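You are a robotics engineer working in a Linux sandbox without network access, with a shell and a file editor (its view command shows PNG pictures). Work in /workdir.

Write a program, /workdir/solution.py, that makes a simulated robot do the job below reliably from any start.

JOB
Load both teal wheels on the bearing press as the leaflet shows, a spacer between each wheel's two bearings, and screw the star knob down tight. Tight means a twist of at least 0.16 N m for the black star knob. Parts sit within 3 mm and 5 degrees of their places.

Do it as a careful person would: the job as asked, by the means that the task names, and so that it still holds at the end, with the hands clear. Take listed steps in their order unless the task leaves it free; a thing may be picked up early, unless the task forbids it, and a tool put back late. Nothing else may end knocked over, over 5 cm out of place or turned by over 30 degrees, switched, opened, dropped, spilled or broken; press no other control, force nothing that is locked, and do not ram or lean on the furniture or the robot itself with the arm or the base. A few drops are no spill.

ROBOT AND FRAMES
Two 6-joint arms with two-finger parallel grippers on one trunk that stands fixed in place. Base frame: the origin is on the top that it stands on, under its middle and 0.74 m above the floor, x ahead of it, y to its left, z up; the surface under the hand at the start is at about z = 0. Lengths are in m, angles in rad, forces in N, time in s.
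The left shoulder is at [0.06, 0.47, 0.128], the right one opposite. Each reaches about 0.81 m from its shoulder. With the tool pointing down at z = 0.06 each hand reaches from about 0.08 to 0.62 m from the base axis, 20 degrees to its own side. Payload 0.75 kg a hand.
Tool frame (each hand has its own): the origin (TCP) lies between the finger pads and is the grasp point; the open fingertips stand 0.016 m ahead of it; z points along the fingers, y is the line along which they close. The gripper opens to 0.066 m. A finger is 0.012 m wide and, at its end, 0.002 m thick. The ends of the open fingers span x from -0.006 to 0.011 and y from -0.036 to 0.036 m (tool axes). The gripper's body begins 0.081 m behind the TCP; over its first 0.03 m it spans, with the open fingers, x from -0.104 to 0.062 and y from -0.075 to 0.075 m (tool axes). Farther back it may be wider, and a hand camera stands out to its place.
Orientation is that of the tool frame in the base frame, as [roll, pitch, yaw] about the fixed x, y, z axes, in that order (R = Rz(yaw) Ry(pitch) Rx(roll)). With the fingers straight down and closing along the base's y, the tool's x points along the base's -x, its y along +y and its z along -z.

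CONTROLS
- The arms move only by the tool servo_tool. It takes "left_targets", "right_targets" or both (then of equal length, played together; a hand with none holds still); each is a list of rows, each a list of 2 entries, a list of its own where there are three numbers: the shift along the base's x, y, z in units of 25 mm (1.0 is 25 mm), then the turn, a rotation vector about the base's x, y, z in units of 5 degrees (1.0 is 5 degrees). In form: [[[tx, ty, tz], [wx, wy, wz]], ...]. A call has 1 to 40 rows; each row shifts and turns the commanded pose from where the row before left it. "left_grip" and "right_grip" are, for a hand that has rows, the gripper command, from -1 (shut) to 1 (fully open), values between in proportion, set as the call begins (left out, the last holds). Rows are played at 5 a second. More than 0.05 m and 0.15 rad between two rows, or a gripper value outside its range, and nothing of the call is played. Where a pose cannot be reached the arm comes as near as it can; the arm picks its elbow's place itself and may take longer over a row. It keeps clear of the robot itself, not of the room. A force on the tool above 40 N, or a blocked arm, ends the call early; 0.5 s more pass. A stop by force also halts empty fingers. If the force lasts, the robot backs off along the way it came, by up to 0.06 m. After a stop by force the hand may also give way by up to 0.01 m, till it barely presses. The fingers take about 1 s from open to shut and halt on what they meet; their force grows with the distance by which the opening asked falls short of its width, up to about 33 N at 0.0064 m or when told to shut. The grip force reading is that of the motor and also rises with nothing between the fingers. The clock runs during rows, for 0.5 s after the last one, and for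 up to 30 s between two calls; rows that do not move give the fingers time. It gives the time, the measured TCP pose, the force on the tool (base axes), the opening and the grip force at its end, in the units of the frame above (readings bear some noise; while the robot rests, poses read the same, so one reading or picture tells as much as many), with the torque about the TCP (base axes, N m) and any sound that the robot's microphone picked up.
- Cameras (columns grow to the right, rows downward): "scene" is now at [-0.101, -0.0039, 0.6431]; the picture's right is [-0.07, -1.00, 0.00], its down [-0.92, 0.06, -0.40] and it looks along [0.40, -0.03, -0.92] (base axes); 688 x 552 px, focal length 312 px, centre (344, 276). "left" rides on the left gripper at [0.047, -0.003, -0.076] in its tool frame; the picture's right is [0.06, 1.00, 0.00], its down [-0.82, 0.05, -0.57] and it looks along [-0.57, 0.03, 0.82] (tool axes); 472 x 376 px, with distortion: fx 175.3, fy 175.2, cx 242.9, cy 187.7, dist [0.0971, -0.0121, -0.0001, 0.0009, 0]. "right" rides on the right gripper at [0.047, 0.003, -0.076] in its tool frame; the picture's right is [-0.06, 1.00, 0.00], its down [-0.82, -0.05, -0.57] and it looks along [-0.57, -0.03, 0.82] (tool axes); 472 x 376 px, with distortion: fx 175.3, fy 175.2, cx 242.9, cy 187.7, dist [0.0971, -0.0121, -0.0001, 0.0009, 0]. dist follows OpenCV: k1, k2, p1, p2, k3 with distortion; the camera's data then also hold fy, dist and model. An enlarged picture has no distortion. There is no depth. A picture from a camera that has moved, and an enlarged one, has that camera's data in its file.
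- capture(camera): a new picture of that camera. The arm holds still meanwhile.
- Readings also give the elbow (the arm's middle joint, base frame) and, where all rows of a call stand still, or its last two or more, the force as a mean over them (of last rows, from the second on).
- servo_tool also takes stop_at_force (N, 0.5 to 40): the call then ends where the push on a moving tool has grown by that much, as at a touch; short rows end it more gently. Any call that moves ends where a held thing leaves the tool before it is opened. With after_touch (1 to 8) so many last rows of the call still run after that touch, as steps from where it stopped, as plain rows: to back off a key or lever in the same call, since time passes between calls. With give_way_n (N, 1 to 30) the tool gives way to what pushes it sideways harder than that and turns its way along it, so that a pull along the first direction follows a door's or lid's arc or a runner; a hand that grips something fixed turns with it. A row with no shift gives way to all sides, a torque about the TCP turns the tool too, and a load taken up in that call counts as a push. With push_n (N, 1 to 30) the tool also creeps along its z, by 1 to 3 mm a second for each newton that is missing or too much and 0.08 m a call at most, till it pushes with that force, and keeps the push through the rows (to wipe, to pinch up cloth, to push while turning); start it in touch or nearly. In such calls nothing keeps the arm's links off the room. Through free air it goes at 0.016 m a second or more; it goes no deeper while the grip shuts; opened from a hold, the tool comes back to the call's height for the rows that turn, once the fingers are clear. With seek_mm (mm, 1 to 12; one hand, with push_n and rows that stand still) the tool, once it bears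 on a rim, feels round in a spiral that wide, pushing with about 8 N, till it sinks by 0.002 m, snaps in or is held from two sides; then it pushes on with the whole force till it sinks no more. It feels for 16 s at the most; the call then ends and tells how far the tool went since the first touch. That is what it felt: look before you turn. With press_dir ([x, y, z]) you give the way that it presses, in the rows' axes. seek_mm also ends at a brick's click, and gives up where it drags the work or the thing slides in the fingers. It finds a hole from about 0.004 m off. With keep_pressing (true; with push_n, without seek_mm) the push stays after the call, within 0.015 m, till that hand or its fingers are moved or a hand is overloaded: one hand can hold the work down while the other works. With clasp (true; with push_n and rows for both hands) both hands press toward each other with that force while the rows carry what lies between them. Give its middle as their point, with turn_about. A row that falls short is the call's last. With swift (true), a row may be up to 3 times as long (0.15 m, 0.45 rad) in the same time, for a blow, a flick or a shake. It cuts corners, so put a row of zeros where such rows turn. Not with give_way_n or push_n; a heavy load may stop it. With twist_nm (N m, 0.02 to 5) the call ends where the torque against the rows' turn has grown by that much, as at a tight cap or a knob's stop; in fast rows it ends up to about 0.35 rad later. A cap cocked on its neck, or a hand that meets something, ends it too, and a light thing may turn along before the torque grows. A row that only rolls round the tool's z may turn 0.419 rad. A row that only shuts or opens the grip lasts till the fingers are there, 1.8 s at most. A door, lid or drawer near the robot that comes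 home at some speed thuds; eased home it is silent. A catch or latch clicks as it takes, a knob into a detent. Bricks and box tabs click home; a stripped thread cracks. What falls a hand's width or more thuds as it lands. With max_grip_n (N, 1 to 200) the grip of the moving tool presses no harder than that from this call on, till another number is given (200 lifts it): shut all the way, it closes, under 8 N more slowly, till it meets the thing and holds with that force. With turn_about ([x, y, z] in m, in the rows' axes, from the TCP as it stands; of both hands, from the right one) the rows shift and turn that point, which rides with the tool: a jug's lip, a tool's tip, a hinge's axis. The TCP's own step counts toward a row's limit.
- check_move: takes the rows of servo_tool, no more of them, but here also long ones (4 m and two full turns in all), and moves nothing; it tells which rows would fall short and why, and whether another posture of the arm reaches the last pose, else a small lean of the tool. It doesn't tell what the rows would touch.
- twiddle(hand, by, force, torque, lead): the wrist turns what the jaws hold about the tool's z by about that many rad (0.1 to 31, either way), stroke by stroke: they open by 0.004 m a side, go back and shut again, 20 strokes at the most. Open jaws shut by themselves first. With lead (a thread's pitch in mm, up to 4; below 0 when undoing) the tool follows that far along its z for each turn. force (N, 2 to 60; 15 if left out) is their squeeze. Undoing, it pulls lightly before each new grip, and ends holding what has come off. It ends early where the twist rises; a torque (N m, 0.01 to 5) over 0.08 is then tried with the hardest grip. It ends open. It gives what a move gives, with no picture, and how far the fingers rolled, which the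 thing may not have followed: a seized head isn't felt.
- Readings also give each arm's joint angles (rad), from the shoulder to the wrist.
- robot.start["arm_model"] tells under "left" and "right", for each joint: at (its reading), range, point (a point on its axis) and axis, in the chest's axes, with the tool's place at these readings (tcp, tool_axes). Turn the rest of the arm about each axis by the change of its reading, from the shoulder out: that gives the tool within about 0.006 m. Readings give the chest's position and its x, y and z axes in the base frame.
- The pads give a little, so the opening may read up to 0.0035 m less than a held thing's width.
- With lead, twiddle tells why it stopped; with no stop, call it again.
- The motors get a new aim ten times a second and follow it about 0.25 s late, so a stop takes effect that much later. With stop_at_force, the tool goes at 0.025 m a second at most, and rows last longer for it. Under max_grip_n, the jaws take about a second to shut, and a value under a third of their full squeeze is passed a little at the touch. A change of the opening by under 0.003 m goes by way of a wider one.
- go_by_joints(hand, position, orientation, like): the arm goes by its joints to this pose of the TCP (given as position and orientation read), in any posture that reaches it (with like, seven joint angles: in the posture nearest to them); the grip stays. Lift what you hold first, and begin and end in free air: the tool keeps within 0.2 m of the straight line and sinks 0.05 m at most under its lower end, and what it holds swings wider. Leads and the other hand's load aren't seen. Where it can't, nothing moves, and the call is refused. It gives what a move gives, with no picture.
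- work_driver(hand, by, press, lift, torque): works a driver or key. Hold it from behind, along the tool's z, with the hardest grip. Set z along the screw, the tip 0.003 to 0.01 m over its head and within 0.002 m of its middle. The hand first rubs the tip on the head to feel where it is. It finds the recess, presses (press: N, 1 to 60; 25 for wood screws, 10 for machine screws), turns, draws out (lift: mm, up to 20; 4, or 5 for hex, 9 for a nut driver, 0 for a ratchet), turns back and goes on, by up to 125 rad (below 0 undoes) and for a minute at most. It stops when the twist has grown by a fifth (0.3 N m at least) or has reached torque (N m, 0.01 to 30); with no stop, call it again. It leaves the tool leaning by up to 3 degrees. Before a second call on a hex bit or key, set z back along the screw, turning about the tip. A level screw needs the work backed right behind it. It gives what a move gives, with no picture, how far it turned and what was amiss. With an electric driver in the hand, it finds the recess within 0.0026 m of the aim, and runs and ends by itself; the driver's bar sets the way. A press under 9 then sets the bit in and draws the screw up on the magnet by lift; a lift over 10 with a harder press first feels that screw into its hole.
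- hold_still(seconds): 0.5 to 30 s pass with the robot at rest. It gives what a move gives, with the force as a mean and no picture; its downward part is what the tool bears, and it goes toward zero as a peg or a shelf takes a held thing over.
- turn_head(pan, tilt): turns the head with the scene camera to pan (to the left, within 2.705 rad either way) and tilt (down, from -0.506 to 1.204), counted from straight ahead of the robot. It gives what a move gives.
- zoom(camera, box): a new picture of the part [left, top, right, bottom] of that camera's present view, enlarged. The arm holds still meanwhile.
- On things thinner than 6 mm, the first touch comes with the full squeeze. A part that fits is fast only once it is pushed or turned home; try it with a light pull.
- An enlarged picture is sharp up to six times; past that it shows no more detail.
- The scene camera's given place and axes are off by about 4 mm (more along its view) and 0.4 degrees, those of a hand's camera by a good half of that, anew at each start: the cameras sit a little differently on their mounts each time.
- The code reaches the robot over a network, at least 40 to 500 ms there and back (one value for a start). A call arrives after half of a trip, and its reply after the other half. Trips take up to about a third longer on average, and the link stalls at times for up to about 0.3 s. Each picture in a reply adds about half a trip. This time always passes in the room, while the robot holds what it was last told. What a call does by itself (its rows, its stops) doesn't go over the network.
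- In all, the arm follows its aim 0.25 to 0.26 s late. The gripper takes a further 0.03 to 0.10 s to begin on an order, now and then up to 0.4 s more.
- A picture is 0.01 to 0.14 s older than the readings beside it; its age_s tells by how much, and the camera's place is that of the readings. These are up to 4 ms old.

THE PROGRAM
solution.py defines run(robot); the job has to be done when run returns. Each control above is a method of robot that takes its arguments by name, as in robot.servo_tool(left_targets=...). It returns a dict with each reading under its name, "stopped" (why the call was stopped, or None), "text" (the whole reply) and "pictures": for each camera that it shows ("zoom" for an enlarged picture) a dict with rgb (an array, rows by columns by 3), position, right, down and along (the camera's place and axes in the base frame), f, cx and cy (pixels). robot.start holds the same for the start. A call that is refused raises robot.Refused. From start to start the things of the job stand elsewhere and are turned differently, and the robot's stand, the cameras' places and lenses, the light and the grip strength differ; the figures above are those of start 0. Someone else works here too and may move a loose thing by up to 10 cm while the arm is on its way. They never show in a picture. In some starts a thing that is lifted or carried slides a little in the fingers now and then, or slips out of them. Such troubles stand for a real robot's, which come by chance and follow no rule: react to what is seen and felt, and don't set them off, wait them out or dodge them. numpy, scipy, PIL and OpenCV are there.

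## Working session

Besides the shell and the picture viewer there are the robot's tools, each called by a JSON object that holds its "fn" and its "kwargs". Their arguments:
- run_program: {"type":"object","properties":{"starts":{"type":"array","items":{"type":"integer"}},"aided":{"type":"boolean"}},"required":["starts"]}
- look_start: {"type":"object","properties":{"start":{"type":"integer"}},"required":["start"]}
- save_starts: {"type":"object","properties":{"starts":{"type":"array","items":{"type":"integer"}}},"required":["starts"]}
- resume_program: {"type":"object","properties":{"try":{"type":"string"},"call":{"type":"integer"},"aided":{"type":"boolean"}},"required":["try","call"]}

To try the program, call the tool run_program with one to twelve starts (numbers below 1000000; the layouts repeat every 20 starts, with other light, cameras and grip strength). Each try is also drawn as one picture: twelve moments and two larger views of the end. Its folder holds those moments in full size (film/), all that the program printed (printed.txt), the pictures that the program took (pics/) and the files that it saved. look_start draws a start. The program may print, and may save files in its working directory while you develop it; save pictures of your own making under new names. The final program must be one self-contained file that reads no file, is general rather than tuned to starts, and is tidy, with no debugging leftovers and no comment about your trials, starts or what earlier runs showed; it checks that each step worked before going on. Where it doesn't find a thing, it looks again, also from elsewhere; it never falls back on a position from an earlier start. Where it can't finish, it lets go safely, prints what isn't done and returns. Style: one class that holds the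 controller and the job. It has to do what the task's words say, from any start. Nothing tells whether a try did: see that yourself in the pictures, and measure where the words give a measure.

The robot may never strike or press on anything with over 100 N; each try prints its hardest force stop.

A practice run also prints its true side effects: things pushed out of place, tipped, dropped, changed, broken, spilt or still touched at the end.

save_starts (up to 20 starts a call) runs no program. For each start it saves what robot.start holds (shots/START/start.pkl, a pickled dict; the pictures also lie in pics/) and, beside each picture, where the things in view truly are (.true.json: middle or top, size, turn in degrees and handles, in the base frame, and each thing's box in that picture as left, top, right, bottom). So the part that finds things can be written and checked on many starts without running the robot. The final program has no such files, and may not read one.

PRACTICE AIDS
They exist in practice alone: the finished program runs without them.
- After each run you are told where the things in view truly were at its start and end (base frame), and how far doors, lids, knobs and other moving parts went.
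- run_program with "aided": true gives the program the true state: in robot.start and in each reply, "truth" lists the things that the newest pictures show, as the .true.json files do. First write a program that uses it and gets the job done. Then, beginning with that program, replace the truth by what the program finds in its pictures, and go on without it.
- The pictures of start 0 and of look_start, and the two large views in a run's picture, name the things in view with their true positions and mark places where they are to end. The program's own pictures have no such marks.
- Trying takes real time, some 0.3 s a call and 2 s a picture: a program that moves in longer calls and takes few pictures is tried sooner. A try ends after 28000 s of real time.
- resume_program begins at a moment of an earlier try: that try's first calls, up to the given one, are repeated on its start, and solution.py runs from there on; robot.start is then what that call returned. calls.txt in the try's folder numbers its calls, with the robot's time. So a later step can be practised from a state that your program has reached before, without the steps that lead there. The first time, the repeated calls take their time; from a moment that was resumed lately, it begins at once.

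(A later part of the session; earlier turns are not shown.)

```bash
cd /workdir && cat src/a_head.py src/b_motion.py
```

```text
"""Loads two wheels, with their bearings, spacers and drifts, on the bearing press and tightens the knob.

The hands lean so that their cameras look straight down through the hole of the part they hold.
Each part is centred on the rod's tip by sight, led down the rod and checked where it comes to lie.
"""
import cv2
import numpy as np
from scipy import ndimage
from scipy.spatial.transform import Rotation

MM = 1e-3
DEG = np.pi / 180
UP = np.array([0.0, 0.0, 1.0])
HANDS = ("left", "right")
JOINTS = [0, 1, 3, 4, 5, 6]  # the arm's joints that move

# Colour weights: an edge is where the weighted colour drops on the way out of a shape.
LIGHT = np.array([0.5, 0.5, 0.5])
BLUE = np.array([-1.0, 0.0, 1.0])
RED = np.array([1.0, -1.0, 0.0])
ANY = np.zeros(3)  # a change of colour either way

# The leaflet's order, and how high each part's top lies over the press's collar when it is home.
ORDER = ("bearing", "spacer", "wheel", "bearing", "drift") * 2 + ("knob",)
HOME = np.array([7, 17, 24, 24, 38, 45, 55, 62, 62, 76, 92]) * MM
ROLLERS = ("bearing", "spacer", "drift")  # these may come to lie on their side
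ROD = 86.5 * MM  # from the collar to the rod's tip
PITCH = 1.25 * MM
LOBE = 60 * DEG  # from one of the knob's lobes to the next
TIGHT = 0.16  # N m
BOARD = np.array([320, 880, 12]) * MM
COLLAR = BOARD[2] + 30.5 * MM
FOOT = BOARD[2] + 16 * MM  # the top of the press's foot
PEG = BOARD[2] + 10 * MM  # the shoulder of a peg


def sizes(**millimetres):
    return {kind: size * MM for kind, size in millimetres.items()}


RADIUS = sizes(wheel=54, drift=14.7, bearing=11, spacer=6.25, knob=20, peg=11)
HEIGHT = sizes(wheel=24, drift=14, bearing=7, spacer=10, knob=16)
BORE = sizes(wheel=8, drift=4.4, bearing=4.05, spacer=4.1)
LYING = sizes(wheel=52, drift=22, bearing=29, spacer=32, knob=32, peg=24)  # about how high the tops lie in the kit
WIDTH = sizes(wheel=32, drift=29.4, bearing=22, spacer=12.5, knob=35)  # between the fingers
DEPTH = sizes(wheel=9, drift=9, bearing=6, spacer=8.5, knob=10)  # of the fingertips under the top
GIRTH = 3 * MM  # of the fingertips under the axis of a part on its side

# How a thing's top looks from above: its tone, a radius that has it, radii that lack it and the grain (mm),
# and the least contrast that counts.
PATTERN = {
    "bearing": (lambda rgb: tint(rgb, BLUE), 7.5, (10.2, 4.8), 0.6, 0.35),
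    "spacer": (lambda rgb: np.log(rgb.mean(-1) + 0.08), 5.1, (7.6, 2.8), 0.5, 0.2),
    "wheel": (lambda rgb: tint(rgb, -RED), 47, (37, 64), 2.0, 0.3),
    "drift": (lambda rgb: tint(rgb, RED), 9, (24,), 1.5, 0.6),
    "knob": (lambda rgb: -np.log(np.minimum(rgb.max(-1) + np.ptp(rgb, axis=-1), 0.4) + 0.08), 11, (27,), 1.5, 0.2),
    "steel": (lambda rgb: np.log(rgb.min(-1) + 0.08), 3, (10,), 0.6, 0.15),
    "seal": (lambda rgb: tint(rgb, BLUE), 6.8, (14,), 0.8, 0.2),
    "tyre": (lambda rgb: -np.maximum(tint(rgb, -RED), 0), 12, (44,), 2.0, 0.1),
    "hole": (lambda rgb: -np.log(rgb.mean(-1) + 0.03), 2.5, (7.5,), 0.7, 0.15),
    "collar": (lambda rgb: -np.maximum(tint(rgb, BLUE), -0.1), 8, (13.5, 20), 1.0, 0.06),
    "peg": (lambda rgb: tint(rgb, -BLUE), 7, (14, 20), 1.0, 0.25),
}
CLUES = {"bearing": ("seal", "steel"), "spacer": ("steel",), "wheel": ("tyre",)}  # for a part that leans or lies
SURE = {"bearing": 0.66, "spacer": 0.5, "wheel": 0.55, "drift": 0.55, "knob": 0.5}  # share of its edges that tells a part

FINGERTIP = np.array([2.7, 0.0, 15.3]) * MM  # middle between the fingers' ends, tool axes
LEAN = 27 * DEG  # at this lean the hand's camera stands straight above the fingertips
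INWARD = 1.1 * MM  # pressing on the rod's tip bends the arm outward, so the aim lies this far towards the shoulder
TRAVEL = 0.19  # with the TCP this high, the hand and what it holds pass over everything
TAKE_UP = np.array([6.5, 32, 15, 5, 5, 5]) * 1e-3  # a little more than each joint's play by friction, rad


def unit(v):
    return v / np.linalg.norm(v, axis=-1, keepdims=True)


def flat(v):
    return v * [1, 1, 0]


def apart(a, b):
    """The level distance between two places."""
    return np.linalg.norm(flat(a - b))


def turn(vector):
    return cv2.Rodrigues(np.asarray(vector, float))[0]


def turn_of(rot):
    return Rotation.from_matrix(rot).as_rotvec()


def turn_onto(a, b):
    """The least rotation that takes the unit vector a to b."""
    axis = np.cross(a, b)
    return turn(axis * np.arctan2(np.linalg.norm(axis), a @ b) / max(np.linalg.norm(axis), 1e-12))


def angle(a, b):
    return np.arccos(np.clip(a @ b, -1, 1))


def heading(azimuth):
    return np.array([np.cos(azimuth), np.sin(azimuth), 0.0])


def tool_axes(azimuth, lean):
    """Fingers down, the camera's side towards the azimuth, the wrist leaning away from it."""
    x = np.cos(lean) * heading(azimuth) + np.sin(lean) * UP
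    z = np.sin(lean) * heading(azimuth) - np.cos(lean) * UP
    return np.stack([x, np.cross(z, x), z], axis=1)


def on_side(axes):
    return abs(axes[2, 2]) < 0.5


def stood_up(axes):
    return turn_onto(axes[:, 2], UP) @ axes


def covers(thing, place, margin):
    return apart(place, thing["place"]) < RADIUS[thing["kind"]] + margin


def tint(rgb, colour):
    return rgb @ colour / (rgb.mean(-1) + 0.15)


def coloured(rgb):
    return np.ptp(rgb) > 0.35 * rgb.max()


def crossing(rays):
    """The point nearest to all the rays, each given as (eye, a point on it)."""
    across = [np.eye(3) - np.outer(unit(point - eye), unit(point - eye)) for eye, point in rays]
    return np.linalg.solve(sum(across), sum(m @ eye for m, (eye, _) in zip(across, rays)))


def at_height(eye, point, z):
    return eye + (point - eye) * (z - eye[2]) / (point[2] - eye[2])


def plane(around, ticks_x, ticks_y):
    return around + np.stack(np.meshgrid(ticks_x, ticks_y, [0.0], indexing="ij"), axis=-1)[:, :, 0]


def project(view, points):
    seen = (points - view["eye"]) @ view["axes"]
    xy = seen[..., :2] / np.maximum(seen[..., 2:], 1e-3)
    r2 = np.minimum((xy ** 2).sum(-1, keepdims=True), 4)
    return view["centre"] + view["f"] * xy * (1 + r2 * (view["dist"][0] + r2 * view["dist"][1]))


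def sample(image, pixels):
    u, v = np.moveaxis(pixels.astype(np.float32), -1, 0)
    return cv2.remap(image, u, v, cv2.INTER_LINEAR, borderMode=cv2.BORDER_REPLICATE)


def in_picture(view, pixels):
    return ((pixels > 2) & (pixels < np.array(view["image"].shape[1::-1]) - 3)).all(-1)


def arc(radius, z, colour, count=48, start=0.0, sweep=2 * np.pi):
    """Edge points (place, direction, colour) round a part's axis; lengths in mm."""
    a = start + (np.arange(count) + 0.5) * sweep / count
    out = np.stack([np.cos(a), np.sin(a), 0 * a], axis=1)
    return np.hstack([(radius * out + z * UP) * MM, np.cross(UP, out), np.tile(colour, (count, 1))])


def line(a, b, colour, count):
    """Edge points from a to b (mm), the shape lying to the left."""
    a, b = np.asarray(a, float), np.asarray(b, float)
    places = a + np.linspace(0.12, 0.88, count)[:, None] * (b - a)
    return np.hstack([places * MM, np.tile(unit(b - a), (count, 1)), np.tile(colour, (count, 1))])


def prism(place, top, radius=0.0, half=(0, 0), yaw=0.0):
    """An upright obstacle: a box with these half sides, widened by a radius."""
    return [place[0], place[1], top, radius, half[0], half[1], yaw]


def gripper_points(gap):
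    """Points on the gripper in its own axes, each with the room it should be given."""
    points = [[2.7 + side * (6 + 0.33 * s), sign * (gap / 2 / MM + 2 + 0.42 * s), 16 - s, 3]
              for s in (0, 4, 8, 14, 22, 32, 44) for side in (-1, 0, 1) for sign in (-1, 1)]
    points += [[x, y, -70, 14] for x in np.linspace(-45, 62, 5) for y in np.linspace(-82, 82, 8)]
    points += [[x, y, z, 14] for x in np.linspace(-135, -60, 4) for y in (-25, 0, 25) for z in (-95, -130, -165)]
    points += [[0, 0, z, 55] for z in (-140, -180, -220)]
    return np.array(points) * MM


class WheelPress:
    """Controller and job. A pose is (position, axes); a part's pose is that of the middle of its top."""

    def __init__(self, robot):
        self.robot = robot
        self.state = robot.start
        self.scene = robot.start["pictures"]["scene"]
        self.gain = {camera: np.ones(3, np.float32) for camera in ("scene", *HANDS)}  # makes the board a middling grey
        self.level = {hand: np.eye(3) for hand in HANDS}  # turns the tool's axes as read into the true ones
        self.kit_level = dict(self.level)  # the level that holds over the kit
        self.rod = {}  # for each hand: the rod's tip as it sees it, the level there, and how far off to aim
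        self.things = []  # what lies about: kind, place and axes
        self.phantoms = []  # places where the scene camera showed a part, but a closer look didn't
        self.press, self.board = None, None
        self.loaded = 0  # how many parts are on the rod
        self.hand, self.hold = None, None  # the hand that took the next part, and that part's pose in its axes
        self.left_at = None  # where that part was dropped or set down
        self.tried = []  # hand, place and azimuth of the grasps tried for it
        self.troubles = 0  # how often this step has failed
        self.aim = {}  # the joint angles at which the present command lets each arm come to rest
        self.command = {}  # the axes of that command
        self.turning = {hand: np.ones(6) for hand in HANDS}  # the way each joint is to turn last, for that to hold
        self.arm = {}
        self.mount = {}  # a hand camera's places as each picture told them, and its true pose; in the tool's axes
        for hand in HANDS:
            model = robot.start["arm_model"][hand]
            chest = np.array(robot.start["chest position"])
            self.arm[hand] = {
                "at": np.array(model["at"])[JOINTS],
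                "range": np.array(model["range"])[JOINTS],
                "point": np.array(model["point"])[JOINTS] + chest,
                "axis": unit(np.array(model["axis"])[JOINTS]),
                "tcp": np.array(model["tcp"]) + chest,
                "axes": turn(turn_of(np.array(model["tool_axes"]).T)),
            }
            place, axes = self.reading(hand)
            eye, eye_axes = self.camera_pose(robot.start["pictures"][hand])
            self.mount[hand] = {"told": [axes.T @ (eye - place)], "eye": axes.T @ (eye - place), "axes": axes.T @ eye_axes}
            self.aim[hand], self.command[hand] = self.joints(hand), axes

    # ---------------------------------------------------------------- kinematics

    def call(self, name, **arguments):
        reply = getattr(self.robot, name)(**arguments)
        if "left_position" in reply:
            self.state = reply
        return reply

    def reading(self, hand):
        return (np.array(self.state[hand + "_position"]),
                Rotation.from_euler("xyz", self.state[hand + "_orientation"]).as_matrix())

    def pose(self, hand):
        place, axes = self.reading(hand)
        return place, self.level[hand] @ axes

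    def gap(self, hand):
        return self.state[hand + "_finger_gap"]

    def shoulder(self, hand):
        return self.arm[hand]["point"][1]

    def sense(self, hand):
        """The arms are mirror images: 1 if the last joint rolls a hanging tool clockwise, else -1."""
        return np.sign(self.arm[hand]["axis"][0, 2])

    def forward(self, hand, joints):
        """The tool's pose as it would be read at these joint angles, and the arm's Jacobian."""
        arm = self.arm[hand]
        rot, move, axes, points = np.eye(3), np.zeros(3), [], []
        for axis, point, change in zip(arm["axis"], arm["point"], joints - arm["at"]):
            axes.append(rot @ axis)
            points.append(rot @ point + move)
            step = turn(axis * change)
            move, rot = move + rot @ (point - step @ point), rot @ step
        place = rot @ arm["tcp"] + move
        return place, rot @ arm["axes"], np.hstack([np.cross(axes, place - np.array(points)), axes]).T

    def inverse(self, hand, place, axes, joints):
        """Joint angles near the given ones for a pose as read, and how far they miss it."""
        joints = np.array(joints, float)
        for _ in range(30):
            here, here_axes, jacobian = self.forward(hand, joints)
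            miss = np.r_[place - here, turn_of(axes @ here_axes.T)]
            if np.abs(miss).max() < 1e-6:
                break
            step = np.linalg.solve(jacobian.T @ jacobian + 1e-6 * np.eye(6), jacobian.T @ miss)
            joints += step * min(1, 0.5 / np.abs(step).max())
        return joints, np.abs(miss).max()

    def joints(self, hand):
        return self.inverse(hand, *self.reading(hand), np.array(self.state[hand + "_joint angles"])[JOINTS])[0]

    def posture(self, hand, place, axes, near=None):
        """Joint angles for a true pose, with the wrist unflipped; None where the arm can't take it."""
        axes = self.level[hand].T @ axes
        arm = self.arm[hand]
        if near is None:
            out = flat(place - 0.2 * axes[:, 2] - self.shoulder(hand))
            swing = np.arctan2(out[1], out[0])
            roll = np.angle(np.exp(1j * (np.arctan2(-axes[1, 0], -axes[0, 0]) - swing)))
            near = np.array([swing, 0.3, 1.2, 0, 1.6, -roll])
            near[[0, 5]] *= self.sense(hand)
        joints, miss = self.inverse(hand, place, axes, near)
        inside = (joints > arm["range"][:, 0] + 0.06) & (joints < arm["range"][:, 1] - 0.06)
        return joints if miss < 1e-4 and inside.all() else None

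    # ---------------------------------------------------------------- motion

    def aimed_pose(self, hand):
        place, axes, _ = self.forward(hand, self.aim[hand])
        return place, self.level[hand] @ axes

    def rows(self, hand, path, heights=()):
        """The rows for a list of joint angles; heights replace those of the path's first poses."""
        place, axes, _ = self.forward(hand, self.aim[hand])
        rows = []
        for index, joints in enumerate(path):
            new_place, new_axes, _ = self.forward(hand, joints)
            if index < len(heights):
                new_place[2] = heights[index]
            rows.append([((new_place - place) / 0.025).tolist(), (turn_of(new_axes @ axes.T) / (5 * DEG)).tolist()])
            place, axes = new_place, new_axes
        return rows

    def send(self, hand, rows, end, **options):
        """Plays rows that lead to these joint angles; returns whether they ran to the end."""
        for first in range(0, len(rows), 40):
            reply = self.call("servo_tool", **{hand + "_targets": rows[first:first + 40]}, **options)
            for _, spin in rows[first:first + 40]:
                self.command[hand] = turn(np.array(spin) * 5 * DEG) @ self.command[hand]
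            if "now the measured" in reply["text"]:
                self.command[hand] = self.reading(hand)[1]
            if reply["stopped"] or "out of reach" in reply["text"]:
                self.aim[hand] = self.joints(hand)
                return not reply["stopped"]
        self.aim[hand] = end
        return True

    def play(self, hand, path, heights=(), gap=None, **options):
        """Leads the arm along a path; returns whether it ran to the end."""
        if gap is not None:
            options[hand + "_grip"] = float(np.clip(gap / 0.033 - 1, -1, 1))
        return self.send(hand, self.rows(hand, path, heights), path[-1], **options)

    def sweep(self, hand, start, end):
        """An eased path between two postures, and heights that change evenly along it."""
        poses = [self.forward(hand, joints) for joints in np.linspace(start, end, 9)]
        rows = 8 * max(max(np.linalg.norm(b[0] - a[0]) / 0.035, np.linalg.norm(turn_of(b[1] @ a[1].T)) / 0.12)
                       for a, b in zip(poses, poses[1:]))
        pace = np.r_[0.5, np.ones(int(rows + 0.5)), 0.5]
        share = np.cumsum(pace) / pace.sum()
        return [start + s * (end - start) for s in share], poses[0][0][2] + share * (poses[-1][0][2] - poses[0][0][2])

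    def reach_for(self, hand, place, axes):
        here, here_axes = self.aimed_pose(hand)
        nearby = np.linalg.norm(place - here) < 0.12 and np.linalg.norm(turn_of(axes @ here_axes.T)) < 0.3
        joints = self.posture(hand, place, axes, self.aim[hand] if nearby else None)
        if joints is None:
            raise RuntimeError("a pose is out of the arm's reach")
        return joints

    def move(self, hand, place, axes=None, within=None, gap=None):
        """Goes to a pose through free air, and again till the TCP reads within a distance of it sideways.
        Every joint ends the move turning as in a descent, so that friction always acts alike."""
        axes = self.aimed_pose(hand)[1] if axes is None else axes
        joints = self.reach_for(hand, place, axes)
        jacobian = self.forward(hand, joints)[2]
        descent = np.linalg.solve(jacobian, [0, 0, -1, 0, 0, 0])
        turning = np.where(descent > -0.2 - 0.15 * self.turning[hand], 1, -1)
        self.aim[hand] = self.aim[hand] + 0.45 * TAKE_UP * (self.turning[hand] - turning)
        self.turning[hand], back = turning, TAKE_UP * turning
        back += descent * max(0, jacobian[2] @ back)  # never from below
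        for _ in range(4):
            far = np.abs(joints - self.aim[hand]).max() > 0.15
            path, heights = self.sweep(hand, self.aim[hand], joints - back)
            if within:
                path += [joints - share * back for share in (1, 0.5, 0.15, 0, 0)]
            if not self.play(hand, path, heights, gap):
                raise RuntimeError("the arm was stopped on its way")
            if not within:
                return
            miss = self.pose(hand)[0] - place
            self.aim[hand] = joints + (self.joints(hand) - joints) * (1 if far or np.linalg.norm(miss) > 3 * MM else 0.6)
            if np.linalg.norm(flat(miss)) < within and abs(miss[2]) < within + 1.5 * MM:
                return

    def follow(self, hand, places, axes, **options):
        """Leads the TCP through places, one a row. Returns whether it ran through."""
        path = [self.aim[hand]]
        for place in places:
            path.append(self.posture(hand, place, axes, path[-1]))
            if path[-1] is None:
                raise RuntimeError("a pose is out of the arm's reach")
        return self.play(hand, path[1:] + path[-1:], **options)

    def glide(self, hand, way, speed, touch=None):
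        """A straight move; with touch, it ends where the force grows by that much. Returns whether it ran through."""
        place, axes = self.aimed_pose(hand)
        places = np.linspace(place, place + way, int(np.linalg.norm(way) / (0.2 * speed)) + 2)[1:]
        return self.follow(hand, places, axes, **({"stop_at_force": touch} if touch else {}))

    def grip(self, hand, gap):
        self.play(hand, [self.aim[hand]] * 5, gap=gap)

    def rise(self, hand):
        """Lifts the hand straight up to the height for travel, or as far as the arm reaches."""
        place, axes = self.aimed_pose(hand)
        for climb in np.arange(TRAVEL + 0.01 - self.pose(hand)[0][2], 0.02, -0.01):
            if self.posture(hand, place + climb * UP, axes, self.aim[hand]) is not None:
                if not self.glide(hand, climb * UP, 0.1):
                    raise RuntimeError("the hand was stopped as it rose")
                return

    def detour(self, hand, joints):
        """The postures to pass on the way to another, so that wide turns are made clear of pole and leaflet."""
        rolls = self.aim[hand][5], joints[5]
        if np.ptp(rolls) < 1.2:
            return []
        middle = np.array([0.25, 0.5 * self.shoulder(hand)[1], TRAVEL + 0.04])
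        return [np.r_[self.reach_for(hand, middle, tool_axes(np.pi, 0))[:5], roll] for roll in rolls]

    def travel(self, hand, place, axes, within=None, gap=None):
        """Goes to a pose by way of the free air over the bench."""
        self.rise(hand)
        above = np.r_[place[:2], max(place[2], TRAVEL)]
        for joints in self.detour(hand, self.reach_for(hand, above, axes)):
            if not self.play(hand, *self.sweep(hand, self.aim[hand], joints)):
                raise RuntimeError("the arm was stopped on its way")
        self.move(hand, above, axes, gap=gap)
        if within:
            self.move(hand, place, axes, within)

    def allowed(self, hand, postures):
        """Whether the arm keeps clear of the robot itself as it travels to the first posture and on to the others."""
        stops = [self.aim[hand], *self.detour(hand, postures[0]), *postures]
        path = [joints for a, b in zip(stops, stops[1:]) for joints in np.linspace(a, b, 7)[1:]]
        return "every row is in reach" in self.call("check_move", **{hand + "_targets": self.rows(hand, path)})["text"]

    def park(self, hand):
        side = np.sign(self.shoulder(hand)[1])
        place = np.array([0.33, 0.44 * side, 0.24])
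        if np.linalg.norm(self.pose(hand)[0] - place) > 0.04:
            self.travel(hand, place, tool_axes(0.6 * side, LEAN))
```

```bash
cd /workdir && cat src/c_vision.py src/d_survey.py
```

```text
    # ---------------------------------------------------------------- seeing

    @staticmethod
    def camera_pose(picture):
        axes = np.stack([picture["right"], picture["down"], picture["along"]], axis=1)
        return np.array(picture["position"], float), turn(turn_of(axes))

    def view_of(self, camera, picture, tool=None):
        """A picture with its camera's true pose; that of a hand also tells the tool's pose."""
        eye, axes = self.camera_pose(picture)
        if camera in HANDS:
            mount = self.mount[camera]
            if tool is None:
                read = axes @ mount["axes"].T
                tool = eye - read @ np.median(mount["told"], axis=0), self.level[camera] @ read
            eye, axes = tool[0] + tool[1] @ mount["eye"], tool[1] @ mount["axes"]
        return {"picture": picture, "image": picture["rgb"] * (self.gain[camera] / 255), "eye": eye, "axes": axes,
                "tool": tool, "f": picture["f"], "centre": np.array([picture["cx"], picture["cy"]]) - 0.5,
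                "dist": picture.get("dist", (0, 0))}

    def look(self, camera, point, radius):
        """An enlarged picture of all within a radius of a point."""
        if camera in HANDS:
            whole = self.view_of(camera, self.robot.start["pictures"][camera], self.pose(camera))
        else:
            whole = self.view_of(camera, self.scene)
        size = np.array(whole["image"].shape[1::-1])
        across = whole["axes"].T[:2] * radius
        corners = project(whole, point + np.vstack([across, -across]))
        half = size / 2 * np.clip((np.ptp(corners, axis=0) / size).max(), 1 / 6, 0.9)
        middle = np.clip(corners.mean(0), half, size - half)
        picture = self.call("zoom", camera=camera, box=np.r_[middle - half, middle + half].tolist())["pictures"]["zoom"]
        if camera in HANDS:
            place, axes = self.reading(camera)
            self.mount[camera]["told"].append(axes.T @ (picture["position"] - place))
        return self.view_of(camera, picture)

    @staticmethod
    def outline(kind, eye):
        """The edges that a thing shows to an eye at this place in its own frame."""
        if kind == "collar":
            return arc(10.5, -0.2, -BLUE)
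        if kind in ROLLERS and abs(eye[2] + HEIGHT[kind] / 2) < 0.55 * np.linalg.norm(eye[:2]):
            radius, height = RADIUS[kind] / MM, HEIGHT[kind] / MM
            half = np.arccos(RADIUS[kind] / np.linalg.norm(eye[:2]))
            first = np.arctan2(eye[1], eye[0]) - half
            flanks = [radius * heading(a) for a in (first, first + 2 * half)]
            return np.vstack([line(flank, flank - height * UP, ANY, 12) for flank in flanks]
                             + [arc(radius, z, ANY, 18, first, 2 * half) for z in (0, -height)])
        if kind == "bearing":
            return np.vstack([arc(9.0, 0, BLUE), arc(6.0, 0, -BLUE, 36)])
        if kind == "spacer":
            return np.vstack([arc(6.25, -0.15, LIGHT), arc(4.45, -0.25, -LIGHT, 32)])
        if kind == "wheel":
            return np.vstack([arc(40.0, -0.4, RED, 64), arc(16.0, 0, LIGHT, 32)])
        if kind == "drift":
            top, hole, depth, colour = arc(14.7, -0.2, RED, 60), arc(5.1, 0, ANY, 24), 13.6 * MM, RED
        else:
            star = [radius * heading((60 * lobe + a) * DEG)
                    for lobe in range(6) for radius, a in ((19.2, 0), (18.1, 9), (14.7, 30), (18.1, 51))]
            top = np.vstack([line(p, q, ANY, round(np.linalg.norm(q - p) / 1.6)) for p, q in zip(star, star[1:] + star[:1])])
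            hole, depth, colour = arc(4.6, 0, -LIGHT, 24), 10.7 * MM, -LIGHT
        # Where a side shows, the outline runs along its foot, and its top edge lies within the shape.
        side = ((eye - top[:, :3]) * np.cross(top[:, 3:6], UP)).sum(1) > 0
        foot, brow = top[side], top[side]
        foot[:, 2] -= depth
        foot[:, 6:], brow[:, 6:] = colour, ANY
        seen = foot[:, :3] + (eye - foot[:, :3]) * depth / (eye[2] + depth)
        rim = top[:, :2].astype(np.float32) * 1000
        clear = np.array([cv2.pointPolygonTest(rim, tuple(p[:2] * 1000), True) for p in seen])
        return np.vstack([top[~side], foot[clear < 0], brow[clear < -1], hole])

    @staticmethod
    def find_edges(view, points, tangents, colours, reach):
        """For each model point: pixels to the best edge across it, its strength, and pixels per metre."""
        pixels = project(view, points)
        slopes = np.stack([(project(view, points + 1e-5 * e) - pixels) / 1e-5 for e in np.eye(3)], axis=-1)
        along = unit(np.einsum("nij,nj->ni", slopes, tangents))
        out = along[:, ::-1] * [-1, 1]
        steps = np.arange(-reach - 1, reach + 1.01, 0.5)
        track = pixels[:, None] + steps[None, :, None] * out[:, None]
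        profile = sum(sample(view["image"], track + side * along[:, None]) for side in (-1.5, 0, 1.5)) / 3
        change = -2 * ndimage.gaussian_filter1d(profile, 1.6, axis=1, order=1, mode="nearest")
        drop = np.where(colours.any(1)[:, None], np.einsum("nsc,nc->ns", change, colours), np.linalg.norm(change, axis=2))
        peaks = (drop[:, 2:-2] >= drop[:, 1:-3]) & (drop[:, 2:-2] > drop[:, 3:-1])
        merit = peaks * drop[:, 2:-2] * (1 - 0.3 * (steps[2:-2] / reach) ** 2)
        best, row = merit.argmax(1) + 2, np.arange(len(points))
        a, b, c = drop[row, best - 1], drop[row, best], drop[row, best + 1]
        offset = steps[best] + np.clip(0.25 * (a - c) / np.minimum(a - 2 * b + c, -1e-9), -0.25, 0.25)
        return offset, b * (merit.max(1) > 0) * in_picture(view, pixels), np.einsum("ni,nij->nj", out, slopes)

    def fit(self, view, shape, place, axes, reach=12, loose=(5, 5, 5), tilt=10, twist=0.1):
        """Draws a shape's edges onto those in a picture. Loose (mm), tilt and twist (degrees) say how
        far it may be from the given pose. Returns the pose and the share of its edges that were found."""
        spread = np.r_[np.array(loose) * MM, tilt * DEG, tilt * DEG, twist * DEG]
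        moved, start = np.zeros(6), axes
        faint = 0.03 if isinstance(shape, str) and shape != "knob" else 0.015  # dark things have weak edges
        for reach in [max(2, round(reach * share)) for share in (1, 0.7, 0.45, 0.3, 0.15, 0)]:
            edges = self.outline(shape, axes.T @ (view["eye"] - place)) if isinstance(shape, str) else shape
            levers = edges[:, :3] @ axes.T
            offset, strength, slope = self.find_edges(view, place + levers, edges[:, 3:6] @ axes.T, edges[:, 6:], reach)
            effect = np.hstack([slope, np.cross(levers, slope) @ start]) * spread
            step = np.zeros(6)
            for width in reach * np.array([1.6, 1.0, 0.7, 0.5]):
                agreement = np.clip(1 - ((offset - effect @ step) / width) ** 2, 0, 1)
                weight = (np.clip(strength / faint, 0, 1) * agreement) ** 2
                noise = reach / 2
                step = np.linalg.solve(effect.T @ (effect * weight[:, None]) + noise ** 2 * np.eye(6),
                                       effect.T @ (weight * offset) - noise ** 2 * moved)
            moved += step
            place = place + (step * spread)[:3]
            axes = turn(start @ (step * spread)[3:]) @ axes
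        return place, axes, np.mean((strength > 0.5 * faint) & (np.abs(offset - effect @ step) < 1))

    @staticmethod
    def search(view, kind, around, span):
        """Places at the height of a point, and within a span of it, that look like a thing's top; best first."""
        tone, on, off, grain, least = PATTERN[kind]
        cell = grain * MM
        pad = int(max(off) * MM / cell) + 2
        ticks = [np.arange(-int(s / cell) - pad, int(s / cell) + pad + 1) * cell for s in np.broadcast_to(span, 2)]
        grid = plane(around, *ticks)
        pixels = project(view, grid)
        scale = view["f"] * cell / np.linalg.norm(view["eye"] - around)
        top = tone(sample(cv2.GaussianBlur(view["image"], (0, 0), max(0.5 * scale, 0.3)), pixels)).astype(np.float32)
        top[~in_picture(view, pixels)] = np.nan

        def ring(radius, direction):
            i, j = pad + np.round(radius * MM / cell * heading(direction)[:2]).astype(int)
            return top[i:i + top.shape[0] - 2 * pad, j:j + top.shape[1] - 2 * pad]

        contrasts = [ring(on, a) - np.max([ring(radius, a) for radius in off], axis=0) for a in np.arange(16) * np.pi / 8]
        score = np.sort(np.nan_to_num(contrasts), axis=0)[3:10].mean(0)
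        peaks = np.argwhere((score == ndimage.maximum_filter(score, 2 * int(on * MM / cell) + 1)) & (score > least))
        peaks = sorted(peaks, key=lambda ij: -score[tuple(ij)])
        return [(grid[i + pad, j + pad], score[i, j]) for i, j in peaks]

    def clues(self, view, kind, around, span):
        """As search, but with the places too where such a thing may lean or lie on its side."""
        return sorted(((place, score * (1 if pattern == kind else 0.5)) for pattern in (kind, *CLUES.get(kind, ()))
                       for place, score in self.search(view, pattern, around, span)), key=lambda hit: -hit[1])

    def ways_to_lie(self, view, kind, place, axes):
        """Poses to start from for a thing that shows at a place, each with how far (degrees) it may tilt from there."""
        eye = view["eye"]
        poses = [(place, np.eye(3), 3), (place, axes, 3 if kind == "spacer" else 20)]
        for step in range(6):
            leaning, lying = turn(heading(step * 60 * DEG) * 32 * DEG), turn(heading(step * 30 * DEG) * 90 * DEG)
            if kind != "spacer":
                poses.append((place + (kind == "drift") * HEIGHT[kind] / 2 * flat(leaning[:, 2]), leaning, 20))
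            if kind in ROLLERS:
                middle = at_height(eye, place, place[2] - HEIGHT[kind] + RADIUS[kind])
                poses.append((middle + HEIGHT[kind] / 2 * lying[:, 2], lying, 15))
        if kind == "wheel":
            propped = at_height(eye, place, place[2] + 0.042)
            poses += [(propped, turn(heading(step * 30 * DEG) * 55 * DEG), 20) for step in range(12)]
        if kind == "knob":
            places = [place] + [hole for hole, _ in self.search(view, "hole", place, 0.016)[:1]]
            poses = [(place, axes @ turn(UP * twist * DEG), tilt)
                     for place in places for _, axes, tilt in poses for twist in (0, 20, 40)]
        return poses

    def examine(self, view, kind, place, axes=np.eye(3)):
        """The pose that best explains the thing at a place, be it upright, leaning or on its side,
        and the share of its edges that were found."""
        size = min(RADIUS[kind], 0.04 if kind == "wheel" else 0.02)
        reach = 0.25 * size * view["f"] / np.linalg.norm(view["eye"] - place) + 3
        options = {"loose": (10, 10, 15), "twist": 20 if kind == "knob" else 0.1}
        fits = [(self.fit(view, kind, place, axes, reach, tilt=tilt, **options), tilt)
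                for place, axes, tilt in self.ways_to_lie(view, kind, place, axes)]
        fits.sort(key=lambda fit: -fit[0][2])
        if kind == "wheel":  # a ring looks much the same whether it leans towards the eye or away
            place, axes, _ = fits[0][0]
            mirrored = turn(np.pi * unit(view["eye"] - place)) @ axes
            fits.insert(0, (self.fit(view, kind, place, mirrored, reach, tilt=20, **options), 20))
        fits = [self.fit(view, kind, *found[:2], reach / 2, tilt=tilt, **options)
                for found, tilt in fits[:4] + [fit for fit in fits if fit[1] == 3][:1]]
        return max(fits, key=lambda found: found[2] + 0.08 * (found[1][2, 2] > np.cos(6 * DEG)))

    @staticmethod
    def colour_at(view, place, radius):
        """The middling colour on a level circle round a place; the radius in mm."""
        return np.median(sample(view["image"], project(view, place + arc(radius, 0, ANY)[None, :, :3]))[0], axis=0)

    def calibrate_camera(self, hand):
        """Finds where the hand's camera truly sits, from the open fingertips in its picture."""
        place, axes = self.pose(hand)
        view = self.look(hand, place + axes @ FINGERTIP, 0.04)
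        y = self.gap(hand) / 2 / MM - 0.2
        corners = np.array([[11.1, y + 7.6, 0.3], [7.55, y + 2.2, 15.3], [7.55, y, 15.3],
                            [-2.15, y, 15.3], [-6.9, y + 1.3, 0.3]])
        pairs = [(0, 1), (2, 3), (3, 4)]
        edges = np.vstack([line(corners[a], corners[b], -LIGHT, 14) for a, b in pairs]
                          + [line(corners[b] * [1, -1, 1], corners[a] * [1, -1, 1], -LIGHT, 14) for a, b in pairs])
        place, axes = view["tool"]
        found, _, share = self.fit(view, edges, place, axes, reach=30, loose=(4, 4, 4), tilt=0.05)
        if share > 0.6:
            self.mount[hand]["eye"] = self.mount[hand]["eye"] - axes.T @ (found - place)
        return share > 0.6

    @staticmethod
    def find_tip(view, guess, span, hole=None):
        """The rod's tip within a span of a guess and at its height, and how clearly it shows.
        With hole (kind and place of a held part), only what shows through that part's bore counts."""
        cell, pad = 0.1 * MM, 50
        half = int(span / cell) + pad
        ticks = np.arange(-half, half + 1) * cell
        grid = plane(guess, ticks, ticks)
        top = np.log(sample(view["image"], project(view, grid)) + 0.15).transpose(2, 0, 1).copy()
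        clear = np.ones(grid.shape[:2], np.float32)
        sight = view["eye"] - guess
        if hole:
            kind, place = hole
            for middle in (place, place - HEIGHT[kind] * UP):
                passing = grid + (view["eye"] - grid) * (middle - guess)[2] / sight[2]
                clear *= np.linalg.norm(passing - middle, axis=-1) < BORE[kind] - 0.35 * MM
        gx, gy = (ndimage.gaussian_filter(top, (0, 1, 1), order=order) for order in ((0, 1, 0), (0, 0, 1)))
        score = shown = 0
        for a in np.arange(40) * np.pi / 20:
            x, y = heading(a)[:2].astype(np.float32)
            across, along = x * gx + y * gy, x * gy - y * gx
            skew = 1.5 * np.abs(along).max(0)
            # The cone below the flat end is darker, in some colour, than both that end and what lies behind.
            for radius, depth, step in ((3.1 * MM, 0, -across), (3.9 * MM, 2 * MM, across)):
                edge = np.maximum(step.max(0), -0.5 * step.min(0))
                edge = np.tanh(np.maximum(edge - skew, 0) / 0.036) * clear
                spot = radius * heading(a) * (1 - depth / sight[2]) + sight * depth / sight[2]
                i, j = np.clip(pad + np.round(spot[:2] / cell).astype(int), 0, 2 * pad)
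                window = np.s_[i:i + len(ticks) - 2 * pad, j:j + len(ticks) - 2 * pad]
                score, shown = score + edge[window], shown + clear[window]
        score = score / (0.75 * shown + 20)
        i, j = np.unravel_index(score.argmax(), score.shape)
        return grid[i + pad, j + pad], score[i, j]

    @staticmethod
    def along_spokes(view, place, axes):
        """A wheel's axes, turned so that x runs along a spoke."""
        a = np.arange(120) * np.pi / 60
        ring = np.stack([np.cos(a), np.sin(a), 0 * a], axis=1) * np.array([23, 26, 29])[:, None, None] - 5.5 * UP
        gold = (sample(view["image"], project(view, place + ring @ axes.T * MM)) @ [1, 0.5, -1]).mean(0)
        return axes @ turn(UP * np.angle(gold @ np.exp(4j * a)) / 4)


    # ---------------------------------------------------------------- the bench

    def survey(self):
        """Parks the hands and maps board, press and loose things with the scene camera."""
        for hand in HANDS:
            self.park(hand)
        self.scene = self.call("capture", camera="scene")["pictures"]["scene"]
        self.map_board(self.view_of("scene", self.scene))
        self.balance_colours()
        self.map_press(self.view_of("scene", self.scene))
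        hits = []
        for x in (0.15, 0.38):
            for y in (-0.33, 0, 0.33):
                view = self.look("scene", np.array([x, y, 0.02]), 0.16)
                for rank, kind in enumerate(LYING):
                    hits += [(rank, -score, kind, place, view)
                             for place, score in self.search(view, kind, np.array([x, y, LYING[kind]]), (0.12, 0.17))]
        self.things = []
        for _, _, kind, place, view in sorted(hits, key=lambda hit: hit[:2]):
            if (self.hides(self.press["place"], 0.065 if self.loaded > 2 else 0.02, view["eye"], place)
                    or not self.on_bench(place) or any(covers(other, place, 0.008) for other in self.things)):
                continue
            axes = np.eye(3)
            if not self.missing(kind) or any(apart(place, other) < 0.015 for other in self.phantoms):
                kind = "peg"
            elif kind in ("drift", "knob"):
                found, seen, share = self.examine(view, kind, place)
                if share < 0.45:
                    continue
                if not on_side(seen):
                    place, axes = at_height(view["eye"], found, place[2]), seen
                    if kind == "drift" and angle(axes[:, 2], UP) < 16 * DEG:
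                        place = at_height(view["eye"], place, self.floor_at(place) + HEIGHT[kind])
            self.things.append({"kind": kind, "place": place, "axes": axes})

    def missing(self, kind):
        """Whether more parts of a kind are still to be loaded than are on the map."""
        return ORDER[self.loaded:].count(kind) > sum(thing["kind"] == kind for thing in self.things)

    def on_bench(self, place):
        return abs(place[1]) < 0.485 and place[0] < self.board[0] + BOARD[0] / 2 - 0.015

    @staticmethod
    def hides(collar, radius, eye, place):
        """Whether the line of sight to a place passes the rod within a radius."""
        return any(np.linalg.norm(at_height(eye, place, collar[2] + rise) - collar - rise * UP) < radius
                   for rise in np.linspace(np.clip((place - collar)[2] - 0.02, 0, ROD), ROD, 12))

    def map_board(self, view):
        """Finds the grey board on the wooden table."""
        xs, ys = np.arange(0.05, 0.5, 0.002), np.arange(-0.55, 0.55, 0.002)
        yellow = tint(sample(view["image"], project(view, plane(BOARD[2] * UP, xs, ys))), -BLUE)
        middle = yellow[:, abs(ys) < 0.3]
        grey = yellow < (np.median(middle[:15]) + np.median(middle[80:190])) / 2
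        near = np.argmax(grey[:, abs(ys) < 0.3].mean(1) > 0.5)
        across = ys[grey[near + 5:near + 120].mean(0) > 0.75]
        self.board = np.array([xs[near] + BOARD[0] / 2, np.median(across), BOARD[2]])

    def balance_colours(self):
        """Takes each camera's colour cast and brightness from how it showed the board at the start."""
        grid = plane(self.board, np.arange(-0.14, 0.14, 0.01), np.arange(-0.42, 0.42, 0.01))
        for camera in self.gain:
            view = self.view_of(camera, self.robot.start["pictures"][camera])
            pixels = project(view, grid)
            board = sample(view["image"], pixels)[in_picture(view, pixels)]
            if len(board) > 300:
                self.gain[camera] *= 0.33 / np.median(board, axis=0)

    def map_press(self, view):
        """Finds the press by its blue foot."""
        grid = plane(flat(self.board) + FOOT * UP, *(np.arange(-side / 2, side / 2, 0.002) for side in BOARD[:2]))
        top = sample(view["image"], project(view, grid))
        cold = tint(top, BLUE) > 0.25  # the foot, and the wheels on it
        blue = ndimage.binary_opening(cold & (tint(top, BLUE + RED) > 0.12), iterations=2)
        labels, _ = ndimage.label(ndimage.binary_dilation(ndimage.binary_opening(cold, iterations=2), iterations=5))
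        if not blue.any():
            raise RuntimeError("the press isn't to be seen")
        foot = blue & (labels == 1 + np.bincount(labels[blue])[1:].argmax())
        middle, sides, yaw = cv2.minAreaRect(grid[foot][:, :2].astype(np.float32))
        self.press = {"place": np.r_[middle, COLLAR], "half": np.array(sides) / 2, "yaw": yaw * DEG}

    def floors(self):
        """What a part may lie on besides the table: the board, the press's foot and the wheels on the rod."""
        press = self.press
        wheels = [prism(press["place"], COLLAR + top, RADIUS["wheel"])
                  for kind, top in zip(ORDER[:self.loaded], HOME) if kind == "wheel"]
        return [prism(self.board, BOARD[2], half=BOARD[:2] / 2),
                prism(press["place"], FOOT, half=press["half"], yaw=press["yaw"])] + wheels

    def floor_at(self, place):
        return max([0] + [floor[2] for floor in self.floors() if self.crowding(flat(place)[None], 0, np.array([floor]))])

    def obstacles(self, target=None, offset=np.zeros(3)):
        """All that stands on the bench but the target, moved by the offset of a hand's view from the map."""
        collar = self.press["place"]
        prisms = self.floors() + [prism(self.board + [BOARD[0] / 2 + 0.11, 0, 0], 0.27, half=(0.1, 0.22)),
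                                  prism(collar, COLLAR + ROD, 0.006),
                                  prism(collar, COLLAR + np.r_[0, HOME][self.loaded], RADIUS["drift"])]
        prisms += [prism(thing["place"], thing["place"][2] + 0.004, RADIUS[thing["kind"]])
                   for thing in self.things if thing is not target]
        prisms = np.array(prisms)
        prisms[:, :3] += np.r_[offset[:2], np.clip(offset[2], 0, 0.012)]
        fixed = [prism((0, 0), 0, 2.0), prism((-0.02, 0), 0.7, 0.05)]
        for side in (-1, 1):
            fixed += [prism((0.06, 0.47 * side), 0.03, 0.11), prism((0.06, 0.47 * side), 0.2, 0.07),
                      prism((0.4, 0.6 * side), 0.11, half=(0.25, 0.11))]
        return np.vstack([prisms, fixed])

    @staticmethod
    def crowding(points, room, prisms):
        """How far points, each with the room it should have, reach into the obstacles; summed over those."""
        x, y, top, radius, half_x, half_y, yaw = prisms.T[:, :, None]
        dx, dy = points[:, 0] - x, points[:, 1] - y
        u, v = abs(dx * np.cos(yaw) + dy * np.sin(yaw)) - half_x, abs(dy * np.cos(yaw) - dx * np.sin(yaw)) - half_y
        beside = np.hypot(np.maximum(u, 0), np.maximum(v, 0)) + np.minimum(np.maximum(u, v), 0) - radius
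        return np.maximum(room - np.maximum(beside, points[:, 2] - top), 0).max(1).sum()

    def outward(self, hand, place):
        """The azimuth for the camera that suits the wrist best at a place."""
        out = place - self.shoulder(hand)
        return np.arctan2(out[1], out[0]) + 0.5 * np.sign(self.shoulder(hand)[1])

    @staticmethod
    def grasp_point(kind, lean):
        """Where the middle of a part's top is to lie, in the tool's axes."""
        point = FINGERTIP + DEPTH[kind] * tool_axes(0, lean).T @ UP
        return point if lean else point * UP  # on the wrist's axis, to be turned

    @staticmethod
    def lookout(thing, tool):
        """Where the TCP stands to look at a thing from above and a little aside."""
        axis = thing["axes"][:, 2]
        forward = tool[:, 2] - (tool[:, 2] @ axis) * axis
        return thing["place"] - tool @ FINGERTIP + 0.06 * axis - 0.1 * forward

    def grasps(self, hand, thing, lean, prisms, near=None):
        """Yields (cost, azimuth, tool axes, postures on the way) for the grasps in the arm's reach;
        first those with the most room, the least turning and no failure behind them."""
        kind, place, axes = thing["kind"], thing["place"], thing["axes"]
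        tilt = turn_onto(UP, axes[:, 2])
        easy = self.outward(hand, place)
        near = easy if near is None else near
        own = tilt.T @ axes[:, 0]
        own = np.arctan2(own[1], own[0])
        round_part = (own, 2) if "lying" in thing else (near, 24)
        start, count = {"wheel": (own + np.pi / 4, 4), "knob": (own, 6)}.get(kind, round_part)
        closing, wide = gripper_points(WIDTH[kind] + 0.012), gripper_points(0.066)
        failed = [azimuth for who, where, azimuth in self.tried if who == hand and apart(where, place) < 0.025]
        choices = []
        for azimuth in start + np.arange(count) * 2 * np.pi / count:
            tool = tilt @ tool_axes(azimuth, lean)
            tcp = place - tool @ self.grasp_point(kind, lean)
            points = np.vstack([tcp + closing[:, :3] @ tool.T, self.lookout(thing, tool) + wide[:, :3] @ tool.T])
            cost = (self.crowding(points, np.tile(wide[:, 3], 2), prisms) / MM + 6 * abs(tool[2, 1])
                    + 0.7 * angle(heading(azimuth), heading(near)) + 0.3 * angle(heading(azimuth), heading(easy))
                    + 10 * max(angle(tool[:, 2], -UP) - LEAN, 0)
                    + sum(2 + 3 * (angle(heading(azimuth), heading(other)) < 0.6) for other in failed))
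            choices.append((cost + 10 * apart(place, self.shoulder(hand)), azimuth, tool, tcp))
        for cost, azimuth, tool, tcp in sorted(choices, key=lambda choice: choice[0]):
            lookout = self.lookout(thing, tool)
            spots = np.r_[lookout[:2], TRAVEL + 0.015], lookout, tcp - 0.008 * UP, np.r_[tcp[:2], TRAVEL + 0.015]
            postures = [self.posture(hand, spot, tool) for spot in spots]
            if all(joints is not None and abs(joints[5]) < 2.9 and joints[2] < 2.7 for joints in postures):
                yield cost, azimuth, tool, postures

    def grasp_cost(self, hand, thing, lean, prisms):
        return next(self.grasps(hand, thing, lean, prisms), [np.inf])[0]

    def plan_grasp(self, hand, thing, lean, prisms, near=None):
        """Azimuth and tool axes of the best grasp that the robot's own body allows."""
        for _, azimuth, tool, postures in self.grasps(hand, thing, lean, prisms, near):
            if self.allowed(hand, postures):
                return azimuth, tool
        raise RuntimeError(f"the {hand} hand has no way to take the {thing['kind']}")
```

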